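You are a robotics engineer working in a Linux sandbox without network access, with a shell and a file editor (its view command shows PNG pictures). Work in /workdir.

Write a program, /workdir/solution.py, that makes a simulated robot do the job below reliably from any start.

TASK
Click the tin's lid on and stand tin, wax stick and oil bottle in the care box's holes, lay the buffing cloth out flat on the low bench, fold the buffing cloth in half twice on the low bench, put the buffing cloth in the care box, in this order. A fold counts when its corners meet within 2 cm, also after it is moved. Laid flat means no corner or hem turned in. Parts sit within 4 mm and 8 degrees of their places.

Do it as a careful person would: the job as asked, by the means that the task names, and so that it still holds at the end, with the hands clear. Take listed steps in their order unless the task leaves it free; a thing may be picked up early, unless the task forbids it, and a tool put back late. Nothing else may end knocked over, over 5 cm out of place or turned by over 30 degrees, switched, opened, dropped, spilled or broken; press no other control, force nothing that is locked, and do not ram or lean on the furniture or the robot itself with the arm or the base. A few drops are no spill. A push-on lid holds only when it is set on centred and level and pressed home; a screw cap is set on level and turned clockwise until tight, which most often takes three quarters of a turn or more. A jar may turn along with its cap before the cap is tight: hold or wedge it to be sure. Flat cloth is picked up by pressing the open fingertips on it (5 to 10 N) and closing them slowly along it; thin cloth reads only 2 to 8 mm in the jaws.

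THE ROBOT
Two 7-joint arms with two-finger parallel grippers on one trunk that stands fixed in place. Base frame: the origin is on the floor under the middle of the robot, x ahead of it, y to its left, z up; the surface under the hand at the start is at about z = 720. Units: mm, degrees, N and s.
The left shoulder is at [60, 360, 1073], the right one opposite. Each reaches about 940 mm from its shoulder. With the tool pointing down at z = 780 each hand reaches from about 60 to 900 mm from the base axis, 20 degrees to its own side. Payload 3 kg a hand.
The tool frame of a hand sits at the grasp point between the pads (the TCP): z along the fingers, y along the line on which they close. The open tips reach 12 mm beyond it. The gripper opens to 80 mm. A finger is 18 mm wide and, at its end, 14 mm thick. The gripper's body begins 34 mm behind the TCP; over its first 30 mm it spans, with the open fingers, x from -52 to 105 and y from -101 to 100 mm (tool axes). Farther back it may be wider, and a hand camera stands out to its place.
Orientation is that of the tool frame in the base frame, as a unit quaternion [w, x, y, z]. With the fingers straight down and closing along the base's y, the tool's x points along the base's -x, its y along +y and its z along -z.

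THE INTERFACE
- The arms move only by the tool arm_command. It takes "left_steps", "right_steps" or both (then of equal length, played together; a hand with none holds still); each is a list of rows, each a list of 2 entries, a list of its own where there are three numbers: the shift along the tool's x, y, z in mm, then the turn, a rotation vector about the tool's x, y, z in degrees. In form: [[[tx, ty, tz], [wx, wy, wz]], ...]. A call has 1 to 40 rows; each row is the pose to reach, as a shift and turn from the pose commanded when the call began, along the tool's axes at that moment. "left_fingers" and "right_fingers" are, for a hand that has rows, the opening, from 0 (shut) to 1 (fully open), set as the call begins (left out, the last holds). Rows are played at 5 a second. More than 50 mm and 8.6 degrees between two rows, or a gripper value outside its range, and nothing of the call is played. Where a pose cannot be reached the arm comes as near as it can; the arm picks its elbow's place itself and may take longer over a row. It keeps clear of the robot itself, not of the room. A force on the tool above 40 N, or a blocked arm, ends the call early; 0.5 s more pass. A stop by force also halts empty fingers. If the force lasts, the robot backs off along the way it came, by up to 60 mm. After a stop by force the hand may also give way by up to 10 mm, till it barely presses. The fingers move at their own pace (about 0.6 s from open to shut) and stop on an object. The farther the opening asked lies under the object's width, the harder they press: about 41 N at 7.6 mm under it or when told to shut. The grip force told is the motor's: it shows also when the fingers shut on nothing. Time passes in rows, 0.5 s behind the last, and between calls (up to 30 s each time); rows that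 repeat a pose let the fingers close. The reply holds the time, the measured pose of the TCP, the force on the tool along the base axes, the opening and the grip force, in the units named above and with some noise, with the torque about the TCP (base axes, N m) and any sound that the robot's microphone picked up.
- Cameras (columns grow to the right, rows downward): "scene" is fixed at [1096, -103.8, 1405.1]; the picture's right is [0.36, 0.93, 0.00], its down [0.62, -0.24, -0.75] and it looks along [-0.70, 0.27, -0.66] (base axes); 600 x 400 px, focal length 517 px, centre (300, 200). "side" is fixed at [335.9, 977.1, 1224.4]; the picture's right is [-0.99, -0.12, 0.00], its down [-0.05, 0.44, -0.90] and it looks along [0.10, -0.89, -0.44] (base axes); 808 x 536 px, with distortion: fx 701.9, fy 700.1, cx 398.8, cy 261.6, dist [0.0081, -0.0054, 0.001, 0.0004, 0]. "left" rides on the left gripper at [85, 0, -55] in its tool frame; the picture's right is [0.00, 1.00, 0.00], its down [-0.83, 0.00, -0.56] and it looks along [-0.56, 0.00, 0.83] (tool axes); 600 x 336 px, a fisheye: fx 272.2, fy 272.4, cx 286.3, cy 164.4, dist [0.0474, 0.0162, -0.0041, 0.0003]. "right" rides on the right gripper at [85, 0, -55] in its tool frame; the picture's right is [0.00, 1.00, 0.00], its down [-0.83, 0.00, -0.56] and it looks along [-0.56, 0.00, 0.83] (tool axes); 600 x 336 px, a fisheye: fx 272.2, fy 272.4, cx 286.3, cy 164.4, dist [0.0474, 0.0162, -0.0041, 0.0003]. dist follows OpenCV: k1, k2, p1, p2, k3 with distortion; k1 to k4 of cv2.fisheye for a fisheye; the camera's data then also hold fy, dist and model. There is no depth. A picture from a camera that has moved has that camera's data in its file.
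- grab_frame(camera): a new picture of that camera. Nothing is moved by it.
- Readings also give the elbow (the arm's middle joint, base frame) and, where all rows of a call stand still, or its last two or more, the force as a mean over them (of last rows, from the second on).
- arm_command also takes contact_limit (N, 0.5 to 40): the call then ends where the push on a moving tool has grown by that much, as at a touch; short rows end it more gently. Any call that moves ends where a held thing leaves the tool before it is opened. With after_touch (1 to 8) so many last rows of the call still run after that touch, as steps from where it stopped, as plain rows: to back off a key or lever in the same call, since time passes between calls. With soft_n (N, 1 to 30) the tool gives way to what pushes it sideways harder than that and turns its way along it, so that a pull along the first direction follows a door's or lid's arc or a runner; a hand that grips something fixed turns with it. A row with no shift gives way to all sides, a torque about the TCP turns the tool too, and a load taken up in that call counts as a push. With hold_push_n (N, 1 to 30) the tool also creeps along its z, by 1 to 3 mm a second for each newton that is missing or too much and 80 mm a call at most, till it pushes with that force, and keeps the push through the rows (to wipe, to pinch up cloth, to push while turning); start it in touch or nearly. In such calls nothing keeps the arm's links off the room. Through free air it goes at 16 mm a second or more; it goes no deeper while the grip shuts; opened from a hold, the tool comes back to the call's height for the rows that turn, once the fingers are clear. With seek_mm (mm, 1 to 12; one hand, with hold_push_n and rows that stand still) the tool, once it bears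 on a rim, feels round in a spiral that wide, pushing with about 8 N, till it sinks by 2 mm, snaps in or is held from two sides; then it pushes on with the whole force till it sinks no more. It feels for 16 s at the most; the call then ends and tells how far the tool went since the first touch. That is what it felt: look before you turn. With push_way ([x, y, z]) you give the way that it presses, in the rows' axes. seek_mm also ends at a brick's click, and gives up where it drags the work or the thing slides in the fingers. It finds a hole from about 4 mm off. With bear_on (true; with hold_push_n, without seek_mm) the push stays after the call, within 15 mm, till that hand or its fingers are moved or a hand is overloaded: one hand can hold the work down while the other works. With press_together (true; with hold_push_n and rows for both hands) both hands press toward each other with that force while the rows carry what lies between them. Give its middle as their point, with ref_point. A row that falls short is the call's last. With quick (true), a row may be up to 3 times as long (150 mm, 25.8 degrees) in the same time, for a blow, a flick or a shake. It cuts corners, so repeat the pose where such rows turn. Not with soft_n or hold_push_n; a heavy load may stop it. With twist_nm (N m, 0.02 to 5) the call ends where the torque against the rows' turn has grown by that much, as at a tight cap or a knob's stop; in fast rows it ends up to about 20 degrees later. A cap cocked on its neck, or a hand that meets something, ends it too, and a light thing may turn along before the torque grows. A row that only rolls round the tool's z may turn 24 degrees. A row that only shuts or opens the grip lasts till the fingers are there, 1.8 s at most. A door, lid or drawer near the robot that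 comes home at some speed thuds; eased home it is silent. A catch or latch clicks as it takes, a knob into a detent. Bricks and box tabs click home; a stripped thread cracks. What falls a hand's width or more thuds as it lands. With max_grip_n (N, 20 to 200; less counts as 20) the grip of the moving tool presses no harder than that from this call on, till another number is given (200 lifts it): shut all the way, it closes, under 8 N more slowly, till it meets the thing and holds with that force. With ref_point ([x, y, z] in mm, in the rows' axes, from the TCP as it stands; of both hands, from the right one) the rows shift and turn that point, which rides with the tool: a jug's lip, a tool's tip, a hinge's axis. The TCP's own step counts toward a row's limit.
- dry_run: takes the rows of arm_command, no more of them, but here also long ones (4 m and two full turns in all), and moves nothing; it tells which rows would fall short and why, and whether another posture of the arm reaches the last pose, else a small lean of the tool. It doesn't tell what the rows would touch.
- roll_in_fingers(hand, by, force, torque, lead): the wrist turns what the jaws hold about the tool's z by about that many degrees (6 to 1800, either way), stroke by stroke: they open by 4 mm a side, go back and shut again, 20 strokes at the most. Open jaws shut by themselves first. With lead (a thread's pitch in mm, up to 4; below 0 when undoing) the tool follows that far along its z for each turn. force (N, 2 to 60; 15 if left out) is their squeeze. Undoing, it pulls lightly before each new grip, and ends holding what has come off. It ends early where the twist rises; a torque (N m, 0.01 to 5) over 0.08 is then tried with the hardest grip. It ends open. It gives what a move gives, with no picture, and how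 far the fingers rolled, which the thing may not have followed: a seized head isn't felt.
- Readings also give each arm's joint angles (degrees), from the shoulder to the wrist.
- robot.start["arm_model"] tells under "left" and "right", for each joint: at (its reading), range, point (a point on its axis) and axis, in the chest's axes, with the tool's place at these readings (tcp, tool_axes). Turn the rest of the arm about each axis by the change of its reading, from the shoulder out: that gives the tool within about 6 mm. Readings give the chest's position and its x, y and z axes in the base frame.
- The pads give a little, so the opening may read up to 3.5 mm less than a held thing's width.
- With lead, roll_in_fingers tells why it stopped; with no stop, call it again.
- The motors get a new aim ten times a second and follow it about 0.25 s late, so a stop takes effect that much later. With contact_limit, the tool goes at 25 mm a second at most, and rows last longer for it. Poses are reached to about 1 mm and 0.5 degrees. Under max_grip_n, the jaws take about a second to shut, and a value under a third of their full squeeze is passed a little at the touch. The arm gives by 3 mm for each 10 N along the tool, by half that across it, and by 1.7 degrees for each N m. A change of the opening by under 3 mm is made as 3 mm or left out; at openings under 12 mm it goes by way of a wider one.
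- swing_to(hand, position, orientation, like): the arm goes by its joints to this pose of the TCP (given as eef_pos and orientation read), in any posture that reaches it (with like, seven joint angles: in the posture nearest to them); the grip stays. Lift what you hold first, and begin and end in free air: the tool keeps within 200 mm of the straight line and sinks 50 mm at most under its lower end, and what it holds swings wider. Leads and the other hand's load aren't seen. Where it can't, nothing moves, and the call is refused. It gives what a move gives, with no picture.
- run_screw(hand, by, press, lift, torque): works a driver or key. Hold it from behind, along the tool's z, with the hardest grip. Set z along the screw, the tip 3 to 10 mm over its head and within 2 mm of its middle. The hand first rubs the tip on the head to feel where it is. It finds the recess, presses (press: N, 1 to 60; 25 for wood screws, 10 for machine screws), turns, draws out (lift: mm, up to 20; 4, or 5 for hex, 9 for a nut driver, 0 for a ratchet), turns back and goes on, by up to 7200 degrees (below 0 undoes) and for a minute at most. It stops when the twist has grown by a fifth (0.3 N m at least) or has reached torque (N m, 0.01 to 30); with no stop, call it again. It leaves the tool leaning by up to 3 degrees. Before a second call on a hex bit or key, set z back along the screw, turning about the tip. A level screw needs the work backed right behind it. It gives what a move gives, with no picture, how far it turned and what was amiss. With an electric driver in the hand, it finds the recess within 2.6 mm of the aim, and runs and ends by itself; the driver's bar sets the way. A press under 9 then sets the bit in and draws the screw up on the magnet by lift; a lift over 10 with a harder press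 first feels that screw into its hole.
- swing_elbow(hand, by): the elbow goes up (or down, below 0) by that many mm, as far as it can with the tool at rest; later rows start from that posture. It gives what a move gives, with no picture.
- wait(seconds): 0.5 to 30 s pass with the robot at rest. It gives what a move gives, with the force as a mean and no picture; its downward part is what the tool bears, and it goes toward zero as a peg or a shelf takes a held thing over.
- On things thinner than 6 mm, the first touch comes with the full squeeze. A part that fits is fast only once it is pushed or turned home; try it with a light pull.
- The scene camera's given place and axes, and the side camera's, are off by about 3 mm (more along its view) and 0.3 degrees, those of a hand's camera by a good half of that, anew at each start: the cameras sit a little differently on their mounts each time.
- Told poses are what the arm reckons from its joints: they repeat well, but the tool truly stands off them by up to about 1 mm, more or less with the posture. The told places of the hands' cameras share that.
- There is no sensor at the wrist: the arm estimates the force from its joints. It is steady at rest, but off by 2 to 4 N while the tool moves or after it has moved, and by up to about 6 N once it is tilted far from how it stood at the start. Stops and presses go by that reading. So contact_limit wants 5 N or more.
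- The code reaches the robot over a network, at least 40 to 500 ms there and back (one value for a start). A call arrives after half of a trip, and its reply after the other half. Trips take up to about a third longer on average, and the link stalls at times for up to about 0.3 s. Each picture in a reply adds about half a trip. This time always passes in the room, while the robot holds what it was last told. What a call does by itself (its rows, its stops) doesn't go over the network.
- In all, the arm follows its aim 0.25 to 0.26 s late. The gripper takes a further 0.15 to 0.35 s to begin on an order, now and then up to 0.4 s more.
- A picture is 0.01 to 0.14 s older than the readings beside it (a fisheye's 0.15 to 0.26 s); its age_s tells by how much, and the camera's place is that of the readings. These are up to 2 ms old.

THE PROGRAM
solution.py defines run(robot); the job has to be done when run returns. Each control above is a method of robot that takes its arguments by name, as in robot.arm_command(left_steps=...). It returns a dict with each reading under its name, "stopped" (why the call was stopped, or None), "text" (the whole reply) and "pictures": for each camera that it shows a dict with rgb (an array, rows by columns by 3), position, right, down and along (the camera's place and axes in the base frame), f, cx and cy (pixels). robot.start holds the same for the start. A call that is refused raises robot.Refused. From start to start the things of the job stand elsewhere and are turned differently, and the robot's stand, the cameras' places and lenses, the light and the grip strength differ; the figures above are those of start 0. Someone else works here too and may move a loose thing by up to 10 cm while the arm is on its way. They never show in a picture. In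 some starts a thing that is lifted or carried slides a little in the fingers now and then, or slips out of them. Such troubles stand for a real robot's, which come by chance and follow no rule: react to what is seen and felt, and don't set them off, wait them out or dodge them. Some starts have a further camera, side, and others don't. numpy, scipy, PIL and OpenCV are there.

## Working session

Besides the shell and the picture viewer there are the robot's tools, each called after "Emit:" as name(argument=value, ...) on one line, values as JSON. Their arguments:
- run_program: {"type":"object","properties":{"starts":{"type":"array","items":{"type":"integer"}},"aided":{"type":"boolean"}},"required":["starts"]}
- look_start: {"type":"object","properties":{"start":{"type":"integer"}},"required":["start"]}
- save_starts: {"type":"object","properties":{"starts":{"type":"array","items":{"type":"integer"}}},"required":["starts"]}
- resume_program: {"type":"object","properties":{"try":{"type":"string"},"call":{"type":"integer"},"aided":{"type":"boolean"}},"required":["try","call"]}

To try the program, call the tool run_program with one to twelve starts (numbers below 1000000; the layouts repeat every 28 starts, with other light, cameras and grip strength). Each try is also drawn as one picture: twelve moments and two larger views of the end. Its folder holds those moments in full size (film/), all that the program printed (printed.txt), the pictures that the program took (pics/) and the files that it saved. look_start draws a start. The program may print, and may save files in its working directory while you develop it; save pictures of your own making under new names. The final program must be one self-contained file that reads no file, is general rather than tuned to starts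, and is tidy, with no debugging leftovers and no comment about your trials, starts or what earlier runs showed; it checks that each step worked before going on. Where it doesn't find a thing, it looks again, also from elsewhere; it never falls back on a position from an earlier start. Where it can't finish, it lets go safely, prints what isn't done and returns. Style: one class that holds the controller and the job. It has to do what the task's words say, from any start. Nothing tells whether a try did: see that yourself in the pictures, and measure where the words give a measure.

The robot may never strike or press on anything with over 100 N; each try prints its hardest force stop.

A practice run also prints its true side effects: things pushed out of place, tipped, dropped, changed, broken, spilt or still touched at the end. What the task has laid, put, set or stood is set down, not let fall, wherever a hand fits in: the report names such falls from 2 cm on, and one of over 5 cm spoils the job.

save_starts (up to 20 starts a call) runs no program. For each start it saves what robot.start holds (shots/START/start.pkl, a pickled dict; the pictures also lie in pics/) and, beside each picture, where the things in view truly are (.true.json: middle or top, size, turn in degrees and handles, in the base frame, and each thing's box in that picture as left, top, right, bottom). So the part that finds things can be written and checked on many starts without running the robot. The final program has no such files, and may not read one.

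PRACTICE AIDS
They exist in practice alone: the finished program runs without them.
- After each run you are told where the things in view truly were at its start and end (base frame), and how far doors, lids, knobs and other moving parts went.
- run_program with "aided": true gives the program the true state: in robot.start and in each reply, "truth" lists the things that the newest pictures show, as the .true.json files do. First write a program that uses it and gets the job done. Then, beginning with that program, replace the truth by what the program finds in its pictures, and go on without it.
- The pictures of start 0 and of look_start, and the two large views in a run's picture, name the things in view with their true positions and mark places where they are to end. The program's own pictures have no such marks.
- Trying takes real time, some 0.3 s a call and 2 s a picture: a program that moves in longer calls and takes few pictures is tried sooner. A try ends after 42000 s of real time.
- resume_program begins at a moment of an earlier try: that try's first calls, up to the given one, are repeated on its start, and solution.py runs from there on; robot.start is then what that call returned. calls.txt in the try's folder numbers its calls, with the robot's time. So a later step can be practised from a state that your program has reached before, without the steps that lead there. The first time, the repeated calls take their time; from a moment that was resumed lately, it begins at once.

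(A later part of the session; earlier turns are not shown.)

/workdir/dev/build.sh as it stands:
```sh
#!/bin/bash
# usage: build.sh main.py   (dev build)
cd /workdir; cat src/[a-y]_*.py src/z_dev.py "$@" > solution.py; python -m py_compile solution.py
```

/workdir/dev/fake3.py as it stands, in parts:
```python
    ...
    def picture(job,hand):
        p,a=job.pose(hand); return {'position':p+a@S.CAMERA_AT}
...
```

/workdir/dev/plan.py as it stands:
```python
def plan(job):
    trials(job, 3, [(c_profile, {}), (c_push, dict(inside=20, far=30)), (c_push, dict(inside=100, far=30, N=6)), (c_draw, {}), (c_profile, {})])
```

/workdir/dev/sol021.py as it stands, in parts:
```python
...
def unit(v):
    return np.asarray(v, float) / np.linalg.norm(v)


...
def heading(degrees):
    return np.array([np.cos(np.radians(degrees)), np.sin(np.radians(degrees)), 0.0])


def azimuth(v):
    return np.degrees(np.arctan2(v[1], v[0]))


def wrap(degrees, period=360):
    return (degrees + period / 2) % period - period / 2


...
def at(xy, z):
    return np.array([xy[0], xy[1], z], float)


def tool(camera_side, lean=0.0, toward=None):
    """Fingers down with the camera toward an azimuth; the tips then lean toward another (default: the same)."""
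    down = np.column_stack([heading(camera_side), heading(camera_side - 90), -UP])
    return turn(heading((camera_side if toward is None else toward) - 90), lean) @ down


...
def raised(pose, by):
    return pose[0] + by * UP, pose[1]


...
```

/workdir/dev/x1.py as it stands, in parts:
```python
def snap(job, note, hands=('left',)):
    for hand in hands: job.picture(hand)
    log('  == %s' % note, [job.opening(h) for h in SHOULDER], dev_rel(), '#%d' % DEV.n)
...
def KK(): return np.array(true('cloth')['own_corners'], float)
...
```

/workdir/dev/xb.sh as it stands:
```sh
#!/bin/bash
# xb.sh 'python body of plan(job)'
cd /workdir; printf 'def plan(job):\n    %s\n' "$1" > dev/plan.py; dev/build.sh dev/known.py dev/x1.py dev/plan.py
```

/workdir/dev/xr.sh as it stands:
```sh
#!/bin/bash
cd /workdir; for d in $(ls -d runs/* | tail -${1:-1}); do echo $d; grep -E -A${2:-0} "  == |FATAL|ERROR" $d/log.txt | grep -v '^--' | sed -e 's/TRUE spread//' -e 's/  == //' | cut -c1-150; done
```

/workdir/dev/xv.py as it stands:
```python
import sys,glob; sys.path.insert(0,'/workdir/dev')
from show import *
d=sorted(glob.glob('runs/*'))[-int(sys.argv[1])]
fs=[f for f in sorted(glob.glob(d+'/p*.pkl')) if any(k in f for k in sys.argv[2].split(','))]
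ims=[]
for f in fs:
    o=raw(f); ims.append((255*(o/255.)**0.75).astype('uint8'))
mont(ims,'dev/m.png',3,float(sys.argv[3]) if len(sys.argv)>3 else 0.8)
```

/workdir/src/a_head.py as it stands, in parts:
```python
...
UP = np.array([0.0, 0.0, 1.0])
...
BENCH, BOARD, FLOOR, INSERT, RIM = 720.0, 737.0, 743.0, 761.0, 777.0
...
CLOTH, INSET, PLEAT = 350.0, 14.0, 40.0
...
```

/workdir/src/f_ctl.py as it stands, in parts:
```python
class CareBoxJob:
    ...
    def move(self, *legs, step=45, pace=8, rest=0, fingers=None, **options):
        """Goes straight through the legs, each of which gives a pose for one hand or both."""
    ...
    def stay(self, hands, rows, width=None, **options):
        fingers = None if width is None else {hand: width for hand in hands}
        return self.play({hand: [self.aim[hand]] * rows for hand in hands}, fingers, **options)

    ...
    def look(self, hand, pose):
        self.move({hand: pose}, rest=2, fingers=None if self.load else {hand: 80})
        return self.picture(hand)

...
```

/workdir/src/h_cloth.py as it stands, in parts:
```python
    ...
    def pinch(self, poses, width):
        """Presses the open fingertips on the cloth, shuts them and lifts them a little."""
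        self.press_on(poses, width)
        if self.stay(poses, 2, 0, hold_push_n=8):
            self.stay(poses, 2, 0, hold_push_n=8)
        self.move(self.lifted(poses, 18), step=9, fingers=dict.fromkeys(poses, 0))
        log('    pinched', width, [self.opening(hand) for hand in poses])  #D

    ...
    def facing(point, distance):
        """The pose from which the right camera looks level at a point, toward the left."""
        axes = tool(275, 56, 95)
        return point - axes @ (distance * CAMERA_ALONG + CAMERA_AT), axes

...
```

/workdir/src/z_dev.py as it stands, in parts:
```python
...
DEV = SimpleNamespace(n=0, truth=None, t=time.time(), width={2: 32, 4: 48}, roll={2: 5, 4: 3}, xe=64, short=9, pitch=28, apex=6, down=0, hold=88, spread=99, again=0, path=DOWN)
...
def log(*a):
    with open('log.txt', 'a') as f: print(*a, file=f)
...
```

```bash
cd /workdir; sed -n 1,16p dev/x1.py; sed -n 65,71p dev/x1.py; sed -n 327,435p dev/x1.py; dev/xr.sh 4 | head -50; python dev/xv.py 3 closeups,snap 0.9
```

```text
def snap(job, note, hands=('left',)):
    for hand in hands: job.picture(hand)
    log('  == %s' % note, [job.opening(h) for h in SHOULDER], dev_rel(), '#%d' % DEV.n)
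def xpinch(job, poses, width, push, drift=None, slack=0):
    job.move({h: raised(p, 42) for h, p in poses.items()}, {h: raised(p, 2) for h, p in poses.items()}, step=30, fingers=dict.fromkeys(poses, width))
    job.stay(poses, 6, hold_push_n=push)
    for opening in () if drift is None else (*np.arange(width - 9, 12.5, -9), 0):
        job.attempt(job.move, {h: (at(point + drift * (width - opening) / 2, job.aim[h][0][2]), axes) for h, (point, axes) in poses.items()},
                 rest=1, fingers=dict.fromkeys(poses, float(opening)), hold_push_n=push)
    if slack:
        job.stay(poses, 2, slack, hold_push_n=push); snap(job, 'half shut')
        job.move(job.lifted(poses, 3 + push * .3), rest=1); job.stay(poses, 3, 0)
    elif job.stay(poses, 2, 0, hold_push_n=push): job.stay(poses, 2, 0, hold_push_n=push)
    job.move(job.lifted(poses, 18), step=9, fingers=dict.fromkeys(poses, 0))
def held(job):
def run(robot):
    job, s = resumed(robot)
    try: plan(job)
    except Exception: log('FATAL', traceback.format_exc()[-500:])
def fixed(job, cam):
    reply = job.robot.grab_frame(camera=cam); DEV.n += 1; DEV.truth = reply.get('truth')
    pickle.dump({'pic': reply['pictures'][cam], 'truth': DEV.truth}, open(f'p{DEV.n:03d}_snap.pkl', 'wb'))
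def lead(tips, way, pitch, side):
    axes = tool(side, pitch, azimuth(-way))
    return {'left': (tips - 12 * axes[:, 2], axes)}
def flipbox(job, corners, hold=87, W=48, roll=3, N=10, path=DOWN, lean=0, xe=64, flip=True):
    job.swing('right', (at(SHOULDER['right'] + (300, -330), 1100), tool(180)))
    job.unwind('left')
    inward = unit(corners[1] - corners[0] + corners[2] - corners[3])
    side = azimuth(inward) + (90 if flip else -90); along = -heading(side); end = corners[0 if flip else 3]
    job.move({'left': (at(end, 900), tool(side))})
    job.move(lead(at(end + 65 * along + 8 * inward, BENCH + 135), inward, 0, side), rest=2, fingers={'left': 70})
    job.raise_elbows(['left'])
    outline = cloth_outline([job.picture('left')], end + 60 * along, 120, 1, BENCH + 6)
    end = corner(outline, azimuth(-inward - along)).point
    beside, inside = ((outline - end) @ np.array([along, inward]).T).T
    edge = inside[(abs(beside - hold) < 14) & (inside < 25)]
    point = at(end + hold * along + (edge.min() - 4 + W / 2) * inward, BENCH + 8)
    xpinch(job, lead(point, inward, -roll, side), W, N)
    job.move(lead(point + 50 * inward + 50 * UP, inward, 0, side), step=20, rest=1); snap(job, 'grip')
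    start = point + 130 * inward
    way, goal = job.box.axes[:, 0], job.in_box(xe, -40 + (hold - 87), FLOOR + 14)
    s2 = azimuth(way) + 90
    job.move(lead(start + 170 * UP, inward, 0, side), lead(at(start, 1020), inward, 0, side), lead(at(goal - path[0][1] * way, 1020), way, lean, s2), step=35, rest=2)
    job.raise_elbows(['left']); snap(job, 'hanging'); fixed(job, 'scene')
    legs = [lead(goal + above * UP - before * way, way, lean * (above > 30), s2) for above, before in path]
    job.move(*legs[:3], step=20, rest=1); snap(job, 'comb'); fixed(job, 'scene')
    job.move(*legs[3:], step=20, rest=1); snap(job, 'laid')
    job.let_go(['left'], 36)
    middle = job.in_box(0, -40, FLOOR + 4)
    corners, stray = quad(cloth_outline([job.overlook(middle - (0, 30, 0), 327)], middle, 320, 1, middle[2]))
    log('  == boxed', sides(corners).round(), 'stray %.0f' % stray, dev_rel(), dev_abs())
def ideal(k):
    K = KK(); T = K[k - 1] + K[(k + 1) % 4] - K[k - 2]; T[2] = BENCH + 1
    return T, unit(at(T - K[k - 2], 0))
def closeups(job, k, views=((0, 34), (-70, 58), (70, 58)), note=''):
    T, u = ideal(k)
    for side, slant in views:
        pose = job.viewpoint(T - 18 * u, 100, azimuth(-u) + side, slant)
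        if not at_ease('left', pose): pose = job.viewpoint(T - 18 * u, 100, azimuth(-u) + side + 180, slant)
        job.move({'left': raised(pose, 25)}); job.look('left', pose)
    T, u = ideal(k)
    log('  == corner', note, (KK()[k] - T).round(), dev_cloth(), '#%d' % DEV.n)
    return np.linalg.norm(KK()[k] - T) < 6
def spread_out(job, k, start=50, roll=3, N=10, width=80, stride=16, skew=0):
    T, u = ideal(k); u = turn(UP, skew) @ u; side = 135 + wrap(azimuth(u) + 90 - 135, 180)
    axes = tool(side, roll, azimuth(u)); point = at(T - start * u, BENCH + 14)
    job.move({'left': (at(point, 800), axes)}, fingers={'left': 0})
    job.press_on({'left': (point, axes)}, 0)
    for o in np.arange(stride, width + 1, stride):
        job.attempt(job.move, {'left': (at(point + o / 2 * u, job.aim['left'][0][2]), axes)}, fingers={'left': float(o)}, hold_push_n=N)
    job.move(job.lifted(['left'], 40), step=15)
def cpose(job, k, inside, closing, z=BENCH + 14, roll=0):
    T, u = ideal(k); c = turn(UP, closing) @ u; side = 135 + wrap(azimuth(c) + 90 - 135, 180)
    pose = at(T - inside * u, z), tool(side, roll, azimuth(c))
    job.move({'left': (at(pose[0], 790), pose[1])})
    return pose, u
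def c_spread(job, k, inside=16, closing=90, width=44, N=12):
    pose, u = cpose(job, k, inside, closing)
    job.press_on({'left': pose}, 0); job.attempt(job.stay, ['left'], 4, width, hold_push_n=N)
    job.move(job.lifted(['left'], 40), step=15)
def c_drag(job, k, inside=14, far=25, N=15, closing=90):
    pose, u = cpose(job, k, inside, closing)
    job.press_on({'left': pose}, 0); p, a = job.aim['left']
    job.move({'left': (p - far * u, a)}, step=8, hold_push_n=N); snap(job, 'dragged in')
    job.move(job.lifted(['left'], 25), step=15)
    job.press_on({'left': (pose[0] - (far + 35) * u, a)}, 0); p, a = job.aim['left']
    job.move({'left': (p + far * u, a)}, step=8, hold_push_n=6)
    job.move(job.lifted(['left'], 40), step=15)
def c_twist(job, k, inside=16, by=80, N=15):
    pose, u = cpose(job, k, inside, 90)
    job.press_on({'left': pose}, 0); p, a = job.aim['left']
    job.move({'left': (p, turn(UP, by / 2) @ a)}, {'left': (p, turn(UP, -by / 2) @ a)}, {'left': (p, a)}, hold_push_n=N)
    job.move(job.lifted(['left'], 40), step=15)
def c_pinch(job, k, inside=24, closing=0, width=40, N=8, up=10, out=0):
    pose, u = cpose(job, k, inside, closing)
    xpinch(job, {'left': pose}, width, N); snap(job, 'pinched')
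    p, a = job.aim['left']; job.move({'left': (at(p + out * u, BENCH + 14 + up), a)}, step=10)
    job.stay(['left'], 2, 40); job.move(job.lifted(['left'], 40), step=15)
def trials(job, k, steps):
    job.picture('left')
    for f, v in steps:
        f(job, k, **v)
        if closeups(job, k, ((0, 34),), '%s %s' % (f.__name__, list(v.values()))): break
def c_push(job, k, inside=14, far=25, N=15, closing=90):
    pose, u = cpose(job, k, inside, closing)
    job.press_on({'left': pose}, 0); p, a = job.aim['left']
    job.move({'left': (p - far * u, a)}, step=8, hold_push_n=N)
    job.move(job.lifted(['left'], 40), step=15)
def c_iron(job, k, **v): spread_out(job, k, **v)
def trials(job, k, steps, views=((180, 45),)):
    job.picture('left')
    for f, v in steps:
        f(job, k, **v)
        if closeups(job, k, views, '%s %s' % (f.__name__, list(v.values()))): break
def c_profile(job, k, inside=70, back=25):
    pose, u = cpose(job, k, inside, 0)
    xpinch(job, {'left': pose}, 36, 8); snap(job, 'pinched')
    p, a = job.aim['left']; job.move({'left': (at(p, BENCH + 75), a)}, step=15, rest=2); snap(job, 'profile')
    job.move({'left': (at(p + back * u, BENCH + 55), a)}, {'left': (at(p - 20 * u, BENCH + 18), a)}, step=8, rest=1); snap(job, 'landed')
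    job.stay(['left'], 2, 40); job.move(job.lifted(['left'], 40), step=15)
def c_draw(job, k, far=35, N=15):
    T, u = ideal(k); pose, u = cpose(job, k, (T - KK()[k]) @ u + 4, 90)
    job.press_on({'left': pose}, 0); p, a = job.aim['left']
    job.move({'left': (p + far * u, a)}, step=8, hold_push_n=N)
    job.move(job.lifted(['left'], 40), step=15)
def trials(job, k, steps, views=((180, 45),), stop=False):
    job.picture('left')
    for f, v in steps:
        f(job, k, **v)
        if closeups(job, k, views, '%s %s' % (f.__name__, list(v.values()))) and stop: break
runs/048_start218
corner  [-16. -17.   0.] TRUE open 1.00 top 726 sides [356, 356, 340, 339] diag [503, 480] z [1, 1, 1, 1] #10
corner {} [-18. -15.   0.] TRUE open 0.99 top 727 sides [355, 355, 337, 340] diag [502, 479] z [1, 1, 1, 1] #22
corner {'N': 20} [-18. -14.   0.] TRUE open 0.99 top 727 sides [355, 355, 337, 341] diag [502, 479] z [1, 1, 1, 1] #34
corner {'skew': 40, 'start': 45} [-17. -13.   0.] TRUE open 0.99 top 727 sides [355, 355, 338, 342] diag [502, 481] z [1, 1, 1, 1] #46
corner {'skew': -40, 'start': 45} [-18. -14.   0.] TRUE open 0.99 top 727 sides [354, 356, 336, 342] diag [502, 479] z [1, 1, 1, 1] #58
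runs/049_start218
corner c_spread [] [-14. -25.   0.] TRUE open 0.99 top 728 sides [353, 357, 341, 332] diag [500, 477] z [1, 1, 1, 1] #9
corner c_twist [] [-28. -15.   0.] TRUE open 0.99 top 731 sides [355, 357, 329, 339] diag [499, 476] z [1, 1, 1, 1] #17
dragged in [0.0, 30.0]  499 / 499 [[0, 0, 1], [-353, 38, 1], [-309, 392, 1], [2, 323, 0]] top 740 #22
corner c_drag [] [-8. -5.  0.] TRUE open 1.00 top 729 sides [354, 356, 347, 350] diag [500, 495] z [1, 1, 1, 1] #30
pinched [2.8, 30.0]  501 / 501 [[0, 0, 1], [-352, 43, 1], [-307, 396, 1], [12, 329, 14]] top 746 #36
corner c_pinch [24, 0, 40] [-18. -12.   0.] TRUE open 0.99 top 731 sides [355, 356, 338, 342] diag [501, 482] z [1, 1, 1, 1] #42
pinched [0.0, 30.0]  501 / 501 [[0, 0, 1], [-352, 43, 1], [-307, 396, 1], [27, 340, 1]] top 731 #48
corner c_pinch [18, 90, 50] [-17. -12.   0.] TRUE open 0.99 top 730 sides [355, 356, 339, 342] diag [501, 483] z [1, 1, 1, 1] #54
FATAL ^^^^^^^^^^^^^^^^^^^^^^^
runs/050_start218
corner c_push [60, 30, 6] [-22. -19.   0.] TRUE open 1.00 top 728 sides [356, 356, 334, 338] diag [503, 475] z [1, 1, 1, 1] #9
corner c_push [] [-23. -22.   0.] TRUE open 1.00 top 729 sides [356, 356, 334, 335] diag [503, 472] z [1, 1, 1, 1] #17
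corner c_push [75, -25, 6] [-14. -14.   0.] TRUE open 0.98 top 726 sides [353, 355, 339, 341] diag [502, 479] z [1, 1, 1, 1] #25
corner c_iron [65] [-18. -17.   0.] TRUE open 0.99 top 727 sides [354, 355, 337, 338] diag [502, 476] z [1, 1, 1, 1] #37
corner c_push [14, 40] [-19. -17.   0.] TRUE open 0.99 top 730 sides [354, 355, 336, 338] diag [502, 475] z [1, 1, 1, 1] #45
corner c_push [100, 30, 6] [-26. -24.   0.] TRUE open 0.95 top 740 sides [354, 355, 329, 332] diag [502, 465] z [1, 1, 1, 1] #53
corner c_iron [65] [-14. -15.   0.] TRUE open 0.97 top 736 sides [354, 355, 340, 340] diag [502, 480] z [1, 1, 1, 1] #65
runs/051_start218
pinched [1.9, 30.0]  501 / 501 [[0, 0, 1], [-352, 0, 1], [-353, 355, 1], [-39, 314, 1]] top 745 #7
profile [1.9, 30.0]  499 / 499 [[0, 0, 1], [-353, -2, 1], [-352, 354, 1], [-52, 301, 25]] top 791 #9
landed [1.9, 30.0]  500 / 500 [[0, 0, 1], [-354, -1, 1], [-353, 354, 1], [-61, 292, 1]] top 749 #11
corner c_profile [] [-59. -61.   0.] TRUE open 0.93 top 752 sides [354, 355, 301, 300] diag [500, 418] z [1, 1, 1, 1] #16
corner c_push [20, 30] [-59. -61.   0.] TRUE open 0.93 top 752 sides [354, 355, 301, 300] diag [500, 418] z [1, 1, 1, 1] #24
corner c_push [100, 30, 6] [-76. -87.   0.] TRUE open 0.89 top 743 sides [354, 355, 291, 278] diag [500, 388] z [1, 1, 1, 1] #32
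corner c_draw [] [-57. -66.   0.] TRUE open 0.94 top 744 sides [354, 356, 304, 295] diag [499, 418] z [1, 1, 1, 1] #40
pinched [1.9, 30.0]  500 / 500 [[0, 0, 1], [-354, 2, 1], [-350, 357, 1], [-51, 293, 16]] top 746 #46
profile [1.9, 30.0]  500 / 500 [[0, 0, 1], [-354, 2, 1], [-350, 357, 1], [-50, 292, 60]] top 787 #48
landed [1.9, 30.0]  500 / 500 [[0, 0, 1], [-354, 2, 1], [-350, 357, 1], [-64, 278, 4]] top 744 #50
corner c_profile [] [-58. -63.   2.] TRUE open 0.93 top 746 sides [354, 355, 303, 297] diag [500, 417] z [1, 1, 1, 3] #55
```

View /workdir/dev/m.png

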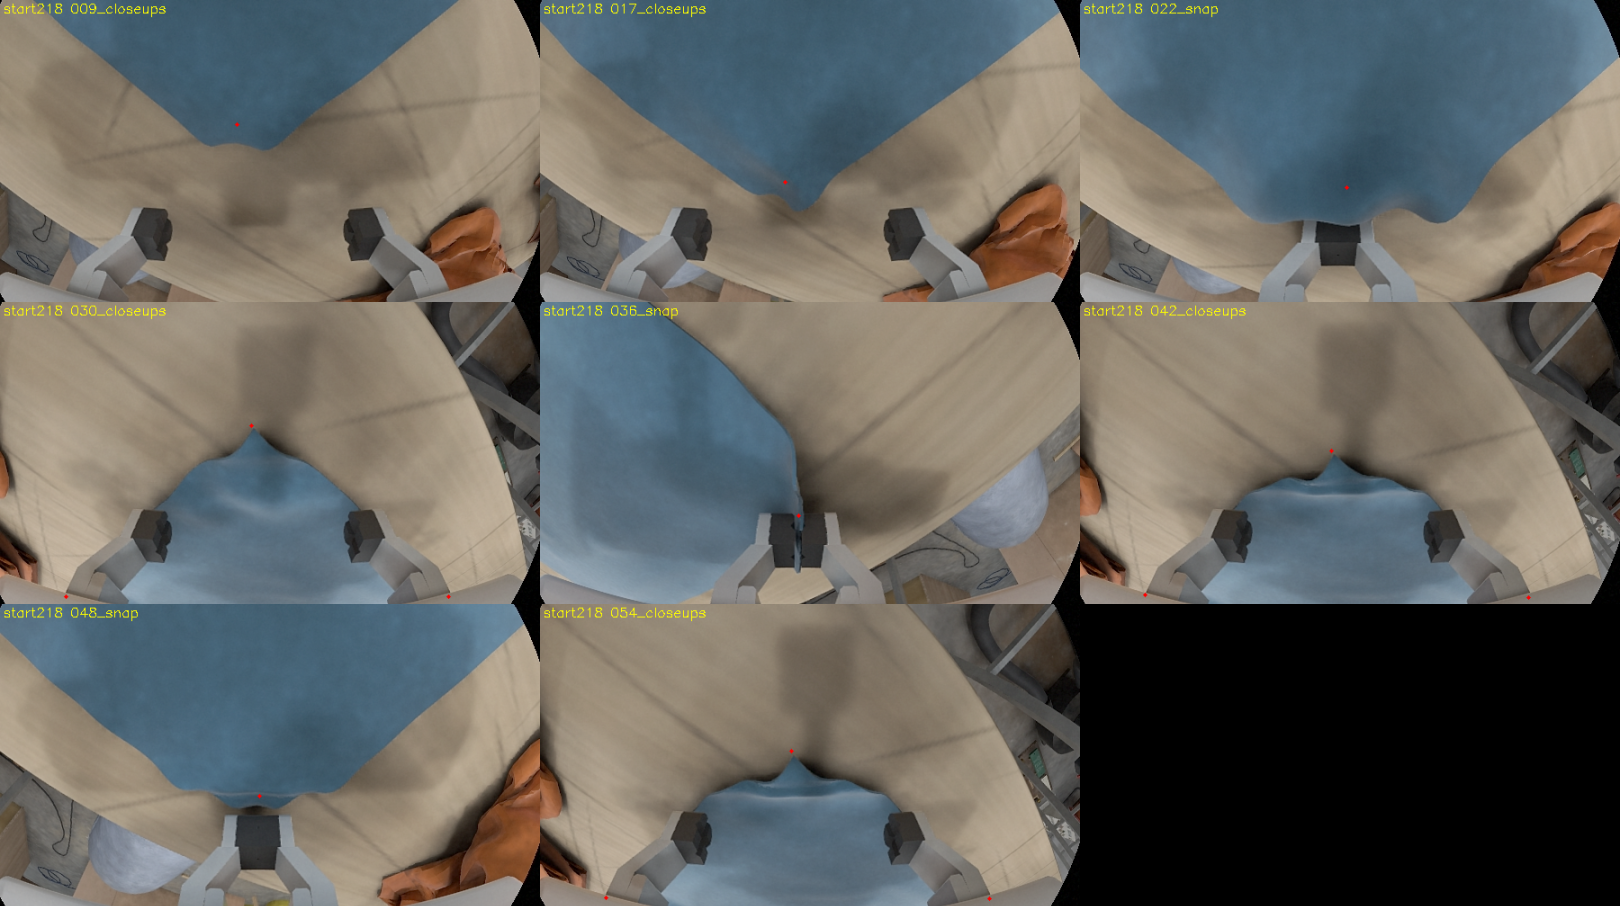

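```bash
cd /workdir; cat >> dev/x1.py <<'EOF'
def diag(k): K = KK(); return round(np.linalg.norm(K[k] - K[k - 2]))
def hang_by(job, k):
    job.picture('left'); K = KK(); u = unit(at(K[k - 2] - K[k], 0))
    pose = at(K[k] + 30 * u, BENCH + 15), tool(120 + wrap(azimuth(u) - 120, 180))
    job.move({'left': (at(pose[0], 850), pose[1])}); job.pinch({'left': pose}, PLEAT)
    top = at((480, 350), 1420)
    job.move({'left': raised(job.aim['left'], 150)}, {'left': (top, tool(90)), 'right': job.facing(at(top, 960), 250)}, rest=3, fingers={'right': 80})
def tipview(job, k, note):
    job.picture('right'); T = KK()[k]
    job.look('right', job.facing(T + (0, 0, 10), 125))
    log('  == tip', note, 'diag', diag(k), KK()[k].round(), '#%d' % DEV.n)
    return diag(k)
def strip(job, k, above=40, gap=3, down=60, step=8):
    T = KK()[k]; grip, axes = T + above * UP, tool(270, 90, 90)
    job.move({'right': (grip - 110 * heading(90), axes)}, {'right': (grip, axes)}, step=30, fingers={'right': 80})
    job.stay(['right'], 3, gap); snap(job, 'closed', ('right',))
    job.move({'right': (grip - down * UP, axes)}, step=step); snap(job, 'stripped', ('right',))
    job.move({'right': (grip - down * UP - 100 * heading(90), axes)}, fingers={'right': 80})
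EOF
dev/xb.sh 'hang_by(job, 1); tipview(job, 3, "before")
    for v in (dict(gap=4), dict(gap=2), dict(gap=1, above=30)):
        strip(job, 3, **v)
        if tipview(job, 3, v) > 496: break'; sed -n 1,5p dev/known.py | cut -c1-200; grep -n "def resumed" -A14 dev/known.py | cut -c1-200
```

```text
KNOWN = {84: {'box': [501.4, -79.9, 0.0], 'yaw': 0.4, 'cam': [-1.8, -2.1], 'white': {'left': [0.10599999874830246, -0.125], 'right': [0.08380000293254852, -0.12800000607967377]}}, 85: {'box': [497.5, 
def resumed(robot):
    import os, re
    s = int(re.search(r'start(\d+)', os.getcwd()).group(1)); k = KNOWN[s]
3:def resumed(robot):
4-    import os, re
5-    s = int(re.search(r'start(\d+)', os.getcwd()).group(1)); k = KNOWN[s]
6-    job = CareBoxJob.__new__(CareBoxJob)
7-    job.robot, job.reading = robot, robot.start
8-    if 'left_eef_pos' not in robot.start: job.reading = robot.wait(seconds=0.5)
9-    job.aim = {h: job.pose(h) for h in SHOULDER}
10-    job.white = {h: np.array(k['white'].get(h, k['white']['left']), np.float32) for h in SHOULDER}
11-    job.camera_error = {'left': np.array(k['cam']), 'right': np.zeros(2)}
12-    job.box = SimpleNamespace(middle=np.array(k['box']), axes=turn(UP, k['yaw'])); job.bench = at(job.box.middle, BENCH)
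13-    job.things = {n: SimpleNamespace(middle=job.seat(n), axes=job.box.axes) for n in HOLES}
14-    job.load, job.sounds, job.lid_on = None, '', True
15-    DEV.cloth = 1
16-    return job, s
```

Emit:
resume_program(try="022_start218", call=213, aided=true)

```text
start 218: the program ran to its end; ended at 461 s after 37 calls; force stops 0; side effects: care cloth is still touched; picture: runs/052_start218/film.png
truly, at the start (base frame, mm): polish tin middle [300.0, 46.0, 748.0], turned -30.0 degrees; wax stick middle [495.0, 38.0, 768.0], turned -82.0 degrees; oil bottle middle [550.0, 38.0, 783.0], turned -90.0 degrees; polish lid middle [438.0, 38.0, 743.0], turned -90.0 degrees; buffing cloth middle [521.0, 255.0, 736.0], its own corners [[509.0, 401.0, 723.0], [531.0, 249.0, 721.0], [625.0, 105.0, 721.0], [460.0, 233.0, 722.0]], 29% lying open; low bench top [582.0, 240.0, 720.0], turned -90.0 degrees; care box top [450.0, -219.0, 743.0], turned -90.0 degrees; care box middle [450.0, -180.0, 757.0], turned -90.0 degrees; care kit board middle [450.0, -130.0, 735.0], turned -90.0 degrees
truly, at the end (base frame, mm): polish tin middle [387.0, -63.0, 760.0], turned -158.0 degrees; wax stick middle [460.0, -64.0, 774.0], turned -90.0 degrees; oil bottle middle [522.0, -64.0, 789.0], turned -90.0 degrees; polish lid middle [387.0, -63.0, 775.0], turned -112.0 degrees; buffing cloth middle [481.0, 372.0, 1193.0], its own corners [[467.0, 301.0, 1112.0], [467.0, 333.0, 1391.0], [521.0, 385.0, 1107.0], [455.0, 395.0, 973.0]], 13% lying open; low bench top [582.0, 240.0, 720.0], turned -90.0 degrees; care box top [450.0, -219.0, 743.0], turned -90.0 degrees; folded orange t-shirt middle [470.0, 711.0, 749.0], turned -89.0 degrees; folded orange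 t-shirt middle [476.0, 703.0, 729.0], turned -91.0 degrees
```

```bash
cd /workdir; dev/xr.sh 1; python dev/xv.py 1 tipview,snap 0.7
```

```text
runs/052_start218
tip before diag 416 [453. 395. 981.] #10
closed [2.6, 4.4]  108 / 418 [[0, 0, 392], [0, 30, 672], [57, 80, 387], [-7, 108, 261]] top 1415 #13
stripped [2.6, 4.4]  97 / 418 [[0, 0, 391], [-5, 30, 671], [53, 81, 387], [-19, 90, 258]] top 1415 #15
tip {'gap': 4} diag 419 [461. 399. 978.] #19
closed [2.6, 1.6]  111 / 421 [[0, 0, 392], [1, 31, 672], [56, 81, 387], [-9, 111, 259]] top 1415 #22
stripped [2.6, 1.6]  98 / 422 [[0, 0, 392], [-2, 32, 671], [52, 83, 387], [-14, 93, 254]] top 1415 #24
tip {'gap': 2} diag 424 [464. 400. 974.] #28
closed [2.6, 0.0]  106 / 424 [[0, 0, 391], [0, 29, 671], [57, 81, 387], [-11, 105, 254]] top 1415 #31
stripped [2.6, 0.0]  98 / 423 [[0, 0, 392], [-6, 34, 671], [50, 84, 387], [-16, 96, 253]] top 1415 #33
tip {'gap': 1, 'above': 30} diag 423 [454. 396. 973.] #37
```

View /workdir/dev/m.png

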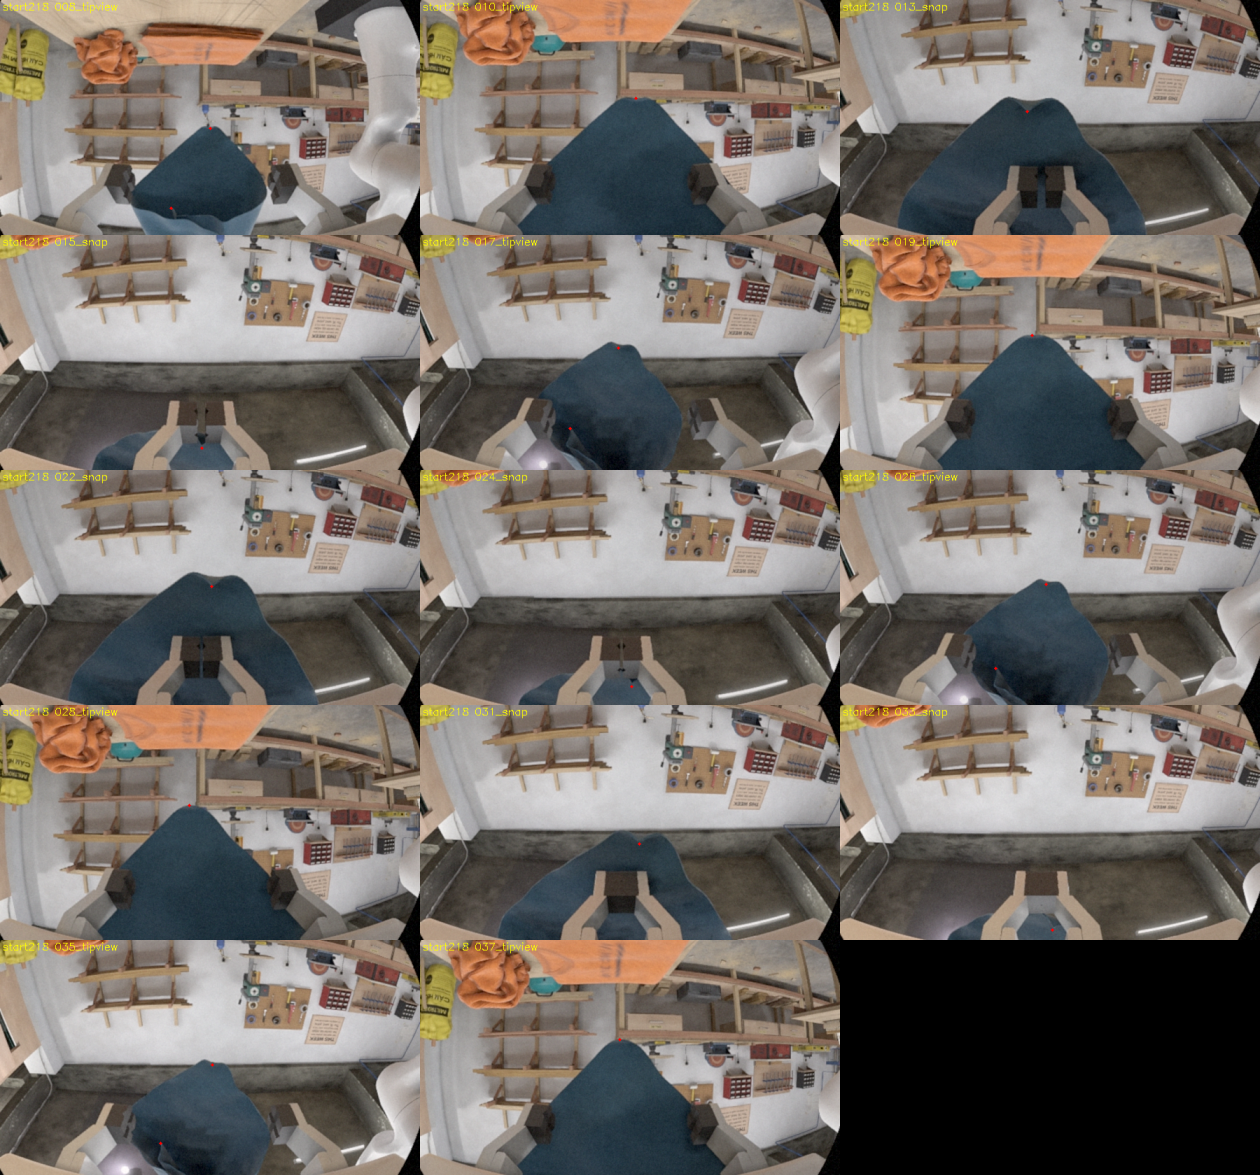

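```bash
cd /workdir; tail -40 runs/052_start218/calls.txt | head -14 | cut -c1-100; dev/xb.sh 'job.move({"left": (job.aim["left"][0], tool(180))}, rest=5); tipview(job, 3, "before")
    for v in (dict(gap=4), dict(gap=2), dict(gap=1, above=30)):
        strip(job, 3, **v)
        if tipview(job, 3, v) > 432: break'
```

```text
211 400.6 s grab_frame
212 402.3 s arm_command
213 402.6 s grab_frame
214 403.0 s grab_frame
215 405.9 s arm_command
216 407.6 s arm_command
217 409.6 s arm_command
218 415.6 s arm_command
219 416.7 s arm_command
220 421.5 s arm_command
221 421.7 s grab_frame
222 423.8 s arm_command
223 424.1 s grab_frame
224 426.7 s arm_command
```

Emit:
resume_program(try="052_start218", call=221, aided=true)

```text
start 218: the program ran to its end; ended at 441 s after 13 calls; force stops 0; side effects: care cloth is still touched; picture: runs/053_start218/film.png
truly, at the start (base frame, mm): polish tin middle [300.0, 46.0, 748.0], turned -30.0 degrees; wax stick middle [495.0, 38.0, 768.0], turned -82.0 degrees; oil bottle middle [550.0, 38.0, 783.0], turned -90.0 degrees; polish lid middle [438.0, 38.0, 743.0], turned -90.0 degrees; buffing cloth middle [521.0, 255.0, 736.0], its own corners [[509.0, 401.0, 723.0], [531.0, 249.0, 721.0], [625.0, 105.0, 721.0], [460.0, 233.0, 722.0]], 29% lying open; low bench top [582.0, 240.0, 720.0], turned -90.0 degrees; care box top [450.0, -219.0, 743.0], turned -90.0 degrees; care box middle [450.0, -180.0, 757.0], turned -90.0 degrees; care kit board middle [450.0, -130.0, 735.0], turned -90.0 degrees
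truly, at the end (base frame, mm): polish tin middle [387.0, -63.0, 760.0], turned -158.0 degrees; wax stick middle [460.0, -64.0, 774.0], turned -90.0 degrees; oil bottle middle [522.0, -64.0, 789.0], turned -90.0 degrees; polish lid middle [387.0, -63.0, 775.0], turned -112.0 degrees; buffing cloth middle [465.0, 354.0, 1189.0], its own corners [[520.0, 336.0, 1109.0], [501.0, 334.0, 1392.0], [462.0, 389.0, 1102.0], [435.0, 336.0, 964.0]], 14% lying open; low bench top [582.0, 240.0, 720.0], turned -90.0 degrees; care box top [450.0, -219.0, 743.0], turned -90.0 degrees
```

```bash
cd /workdir; dev/xr.sh 1; grep -E "^  #" runs/053*/log.txt | cut -c1-130 | grep -v picture; python dev/xv.py 1 tipview,snap 0.9
```

```text
runs/053_start218
tip before diag 422 [430. 344. 976.] #4
closed [2.5, 3.7]  85 / 420 [[0, 0, 391], [-20, 4, 674], [-55, 59, 382], [-81, 25, 259]] top 1415 #7
stripped [2.5, 3.7]  95 / 440 [[0, 0, 391], [-22, 5, 673], [-56, 59, 381], [-92, 25, 239]] top 1415 #9
tip {'gap': 4} diag 433 [435. 336. 964.] #13
  #1 l t=426.0 rt=94 n=17  at [ 483.  351. 1420.] err [ 0.3 -0.5  0. ] 0.3 F [-1. -1. -1.] op 2.5 J [-27, -13, 22, 79, 5, 114, -3]
  #3 r t=428.1 rt=106 n=5  at [ 438.  293. 1026.] err [ 0.1  0.1 -0.5] 0.3 F [-1.  0.  2.] op 80.0 J [43, 28, 18, 100, 76, 25, -10
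  #5 r t=431.1 rt=120 n=9  at [ 431.  344. 1016.] err [ 1.3  0.  -0.2] 0.2 F [-2. -1.  1.] op 80.0 J [36, 39, 25, 94, 129, 43, -15
  #6 r t=433.3 rt=129 n=3  at [ 431.  344. 1016.] err [ 0.8  0.1 -0.4] 0.3 F [-1. -0.  1.] op 3.7 J [36, 39, 25, 94, 129, 43, -156
  #8 r t=436.0 rt=142 n=8  at [431. 344. 956.] err [1.2 0.4 0.2] 0.3 F [-2. -0.  1.] op 3.7 J [37, 45, 24, 93, 130, 46, -160]  
  #10 r t=438.3 rt=153 n=3  at [430. 244. 956.] err [ 0.2  0.2 -0.4] 0.3 F [-2.  0.  1.] op 79.6 J [28, 33, 24, 113, 129, 56, -162
  #12 r t=440.8 rt=164 n=7  at [ 443.  282. 1015.] err [0.8 0.3 0.2] 0.3 F [-1.  1.  1.] op 79.6 J [42, 28, 18, 101, 77, 25, -106]
```

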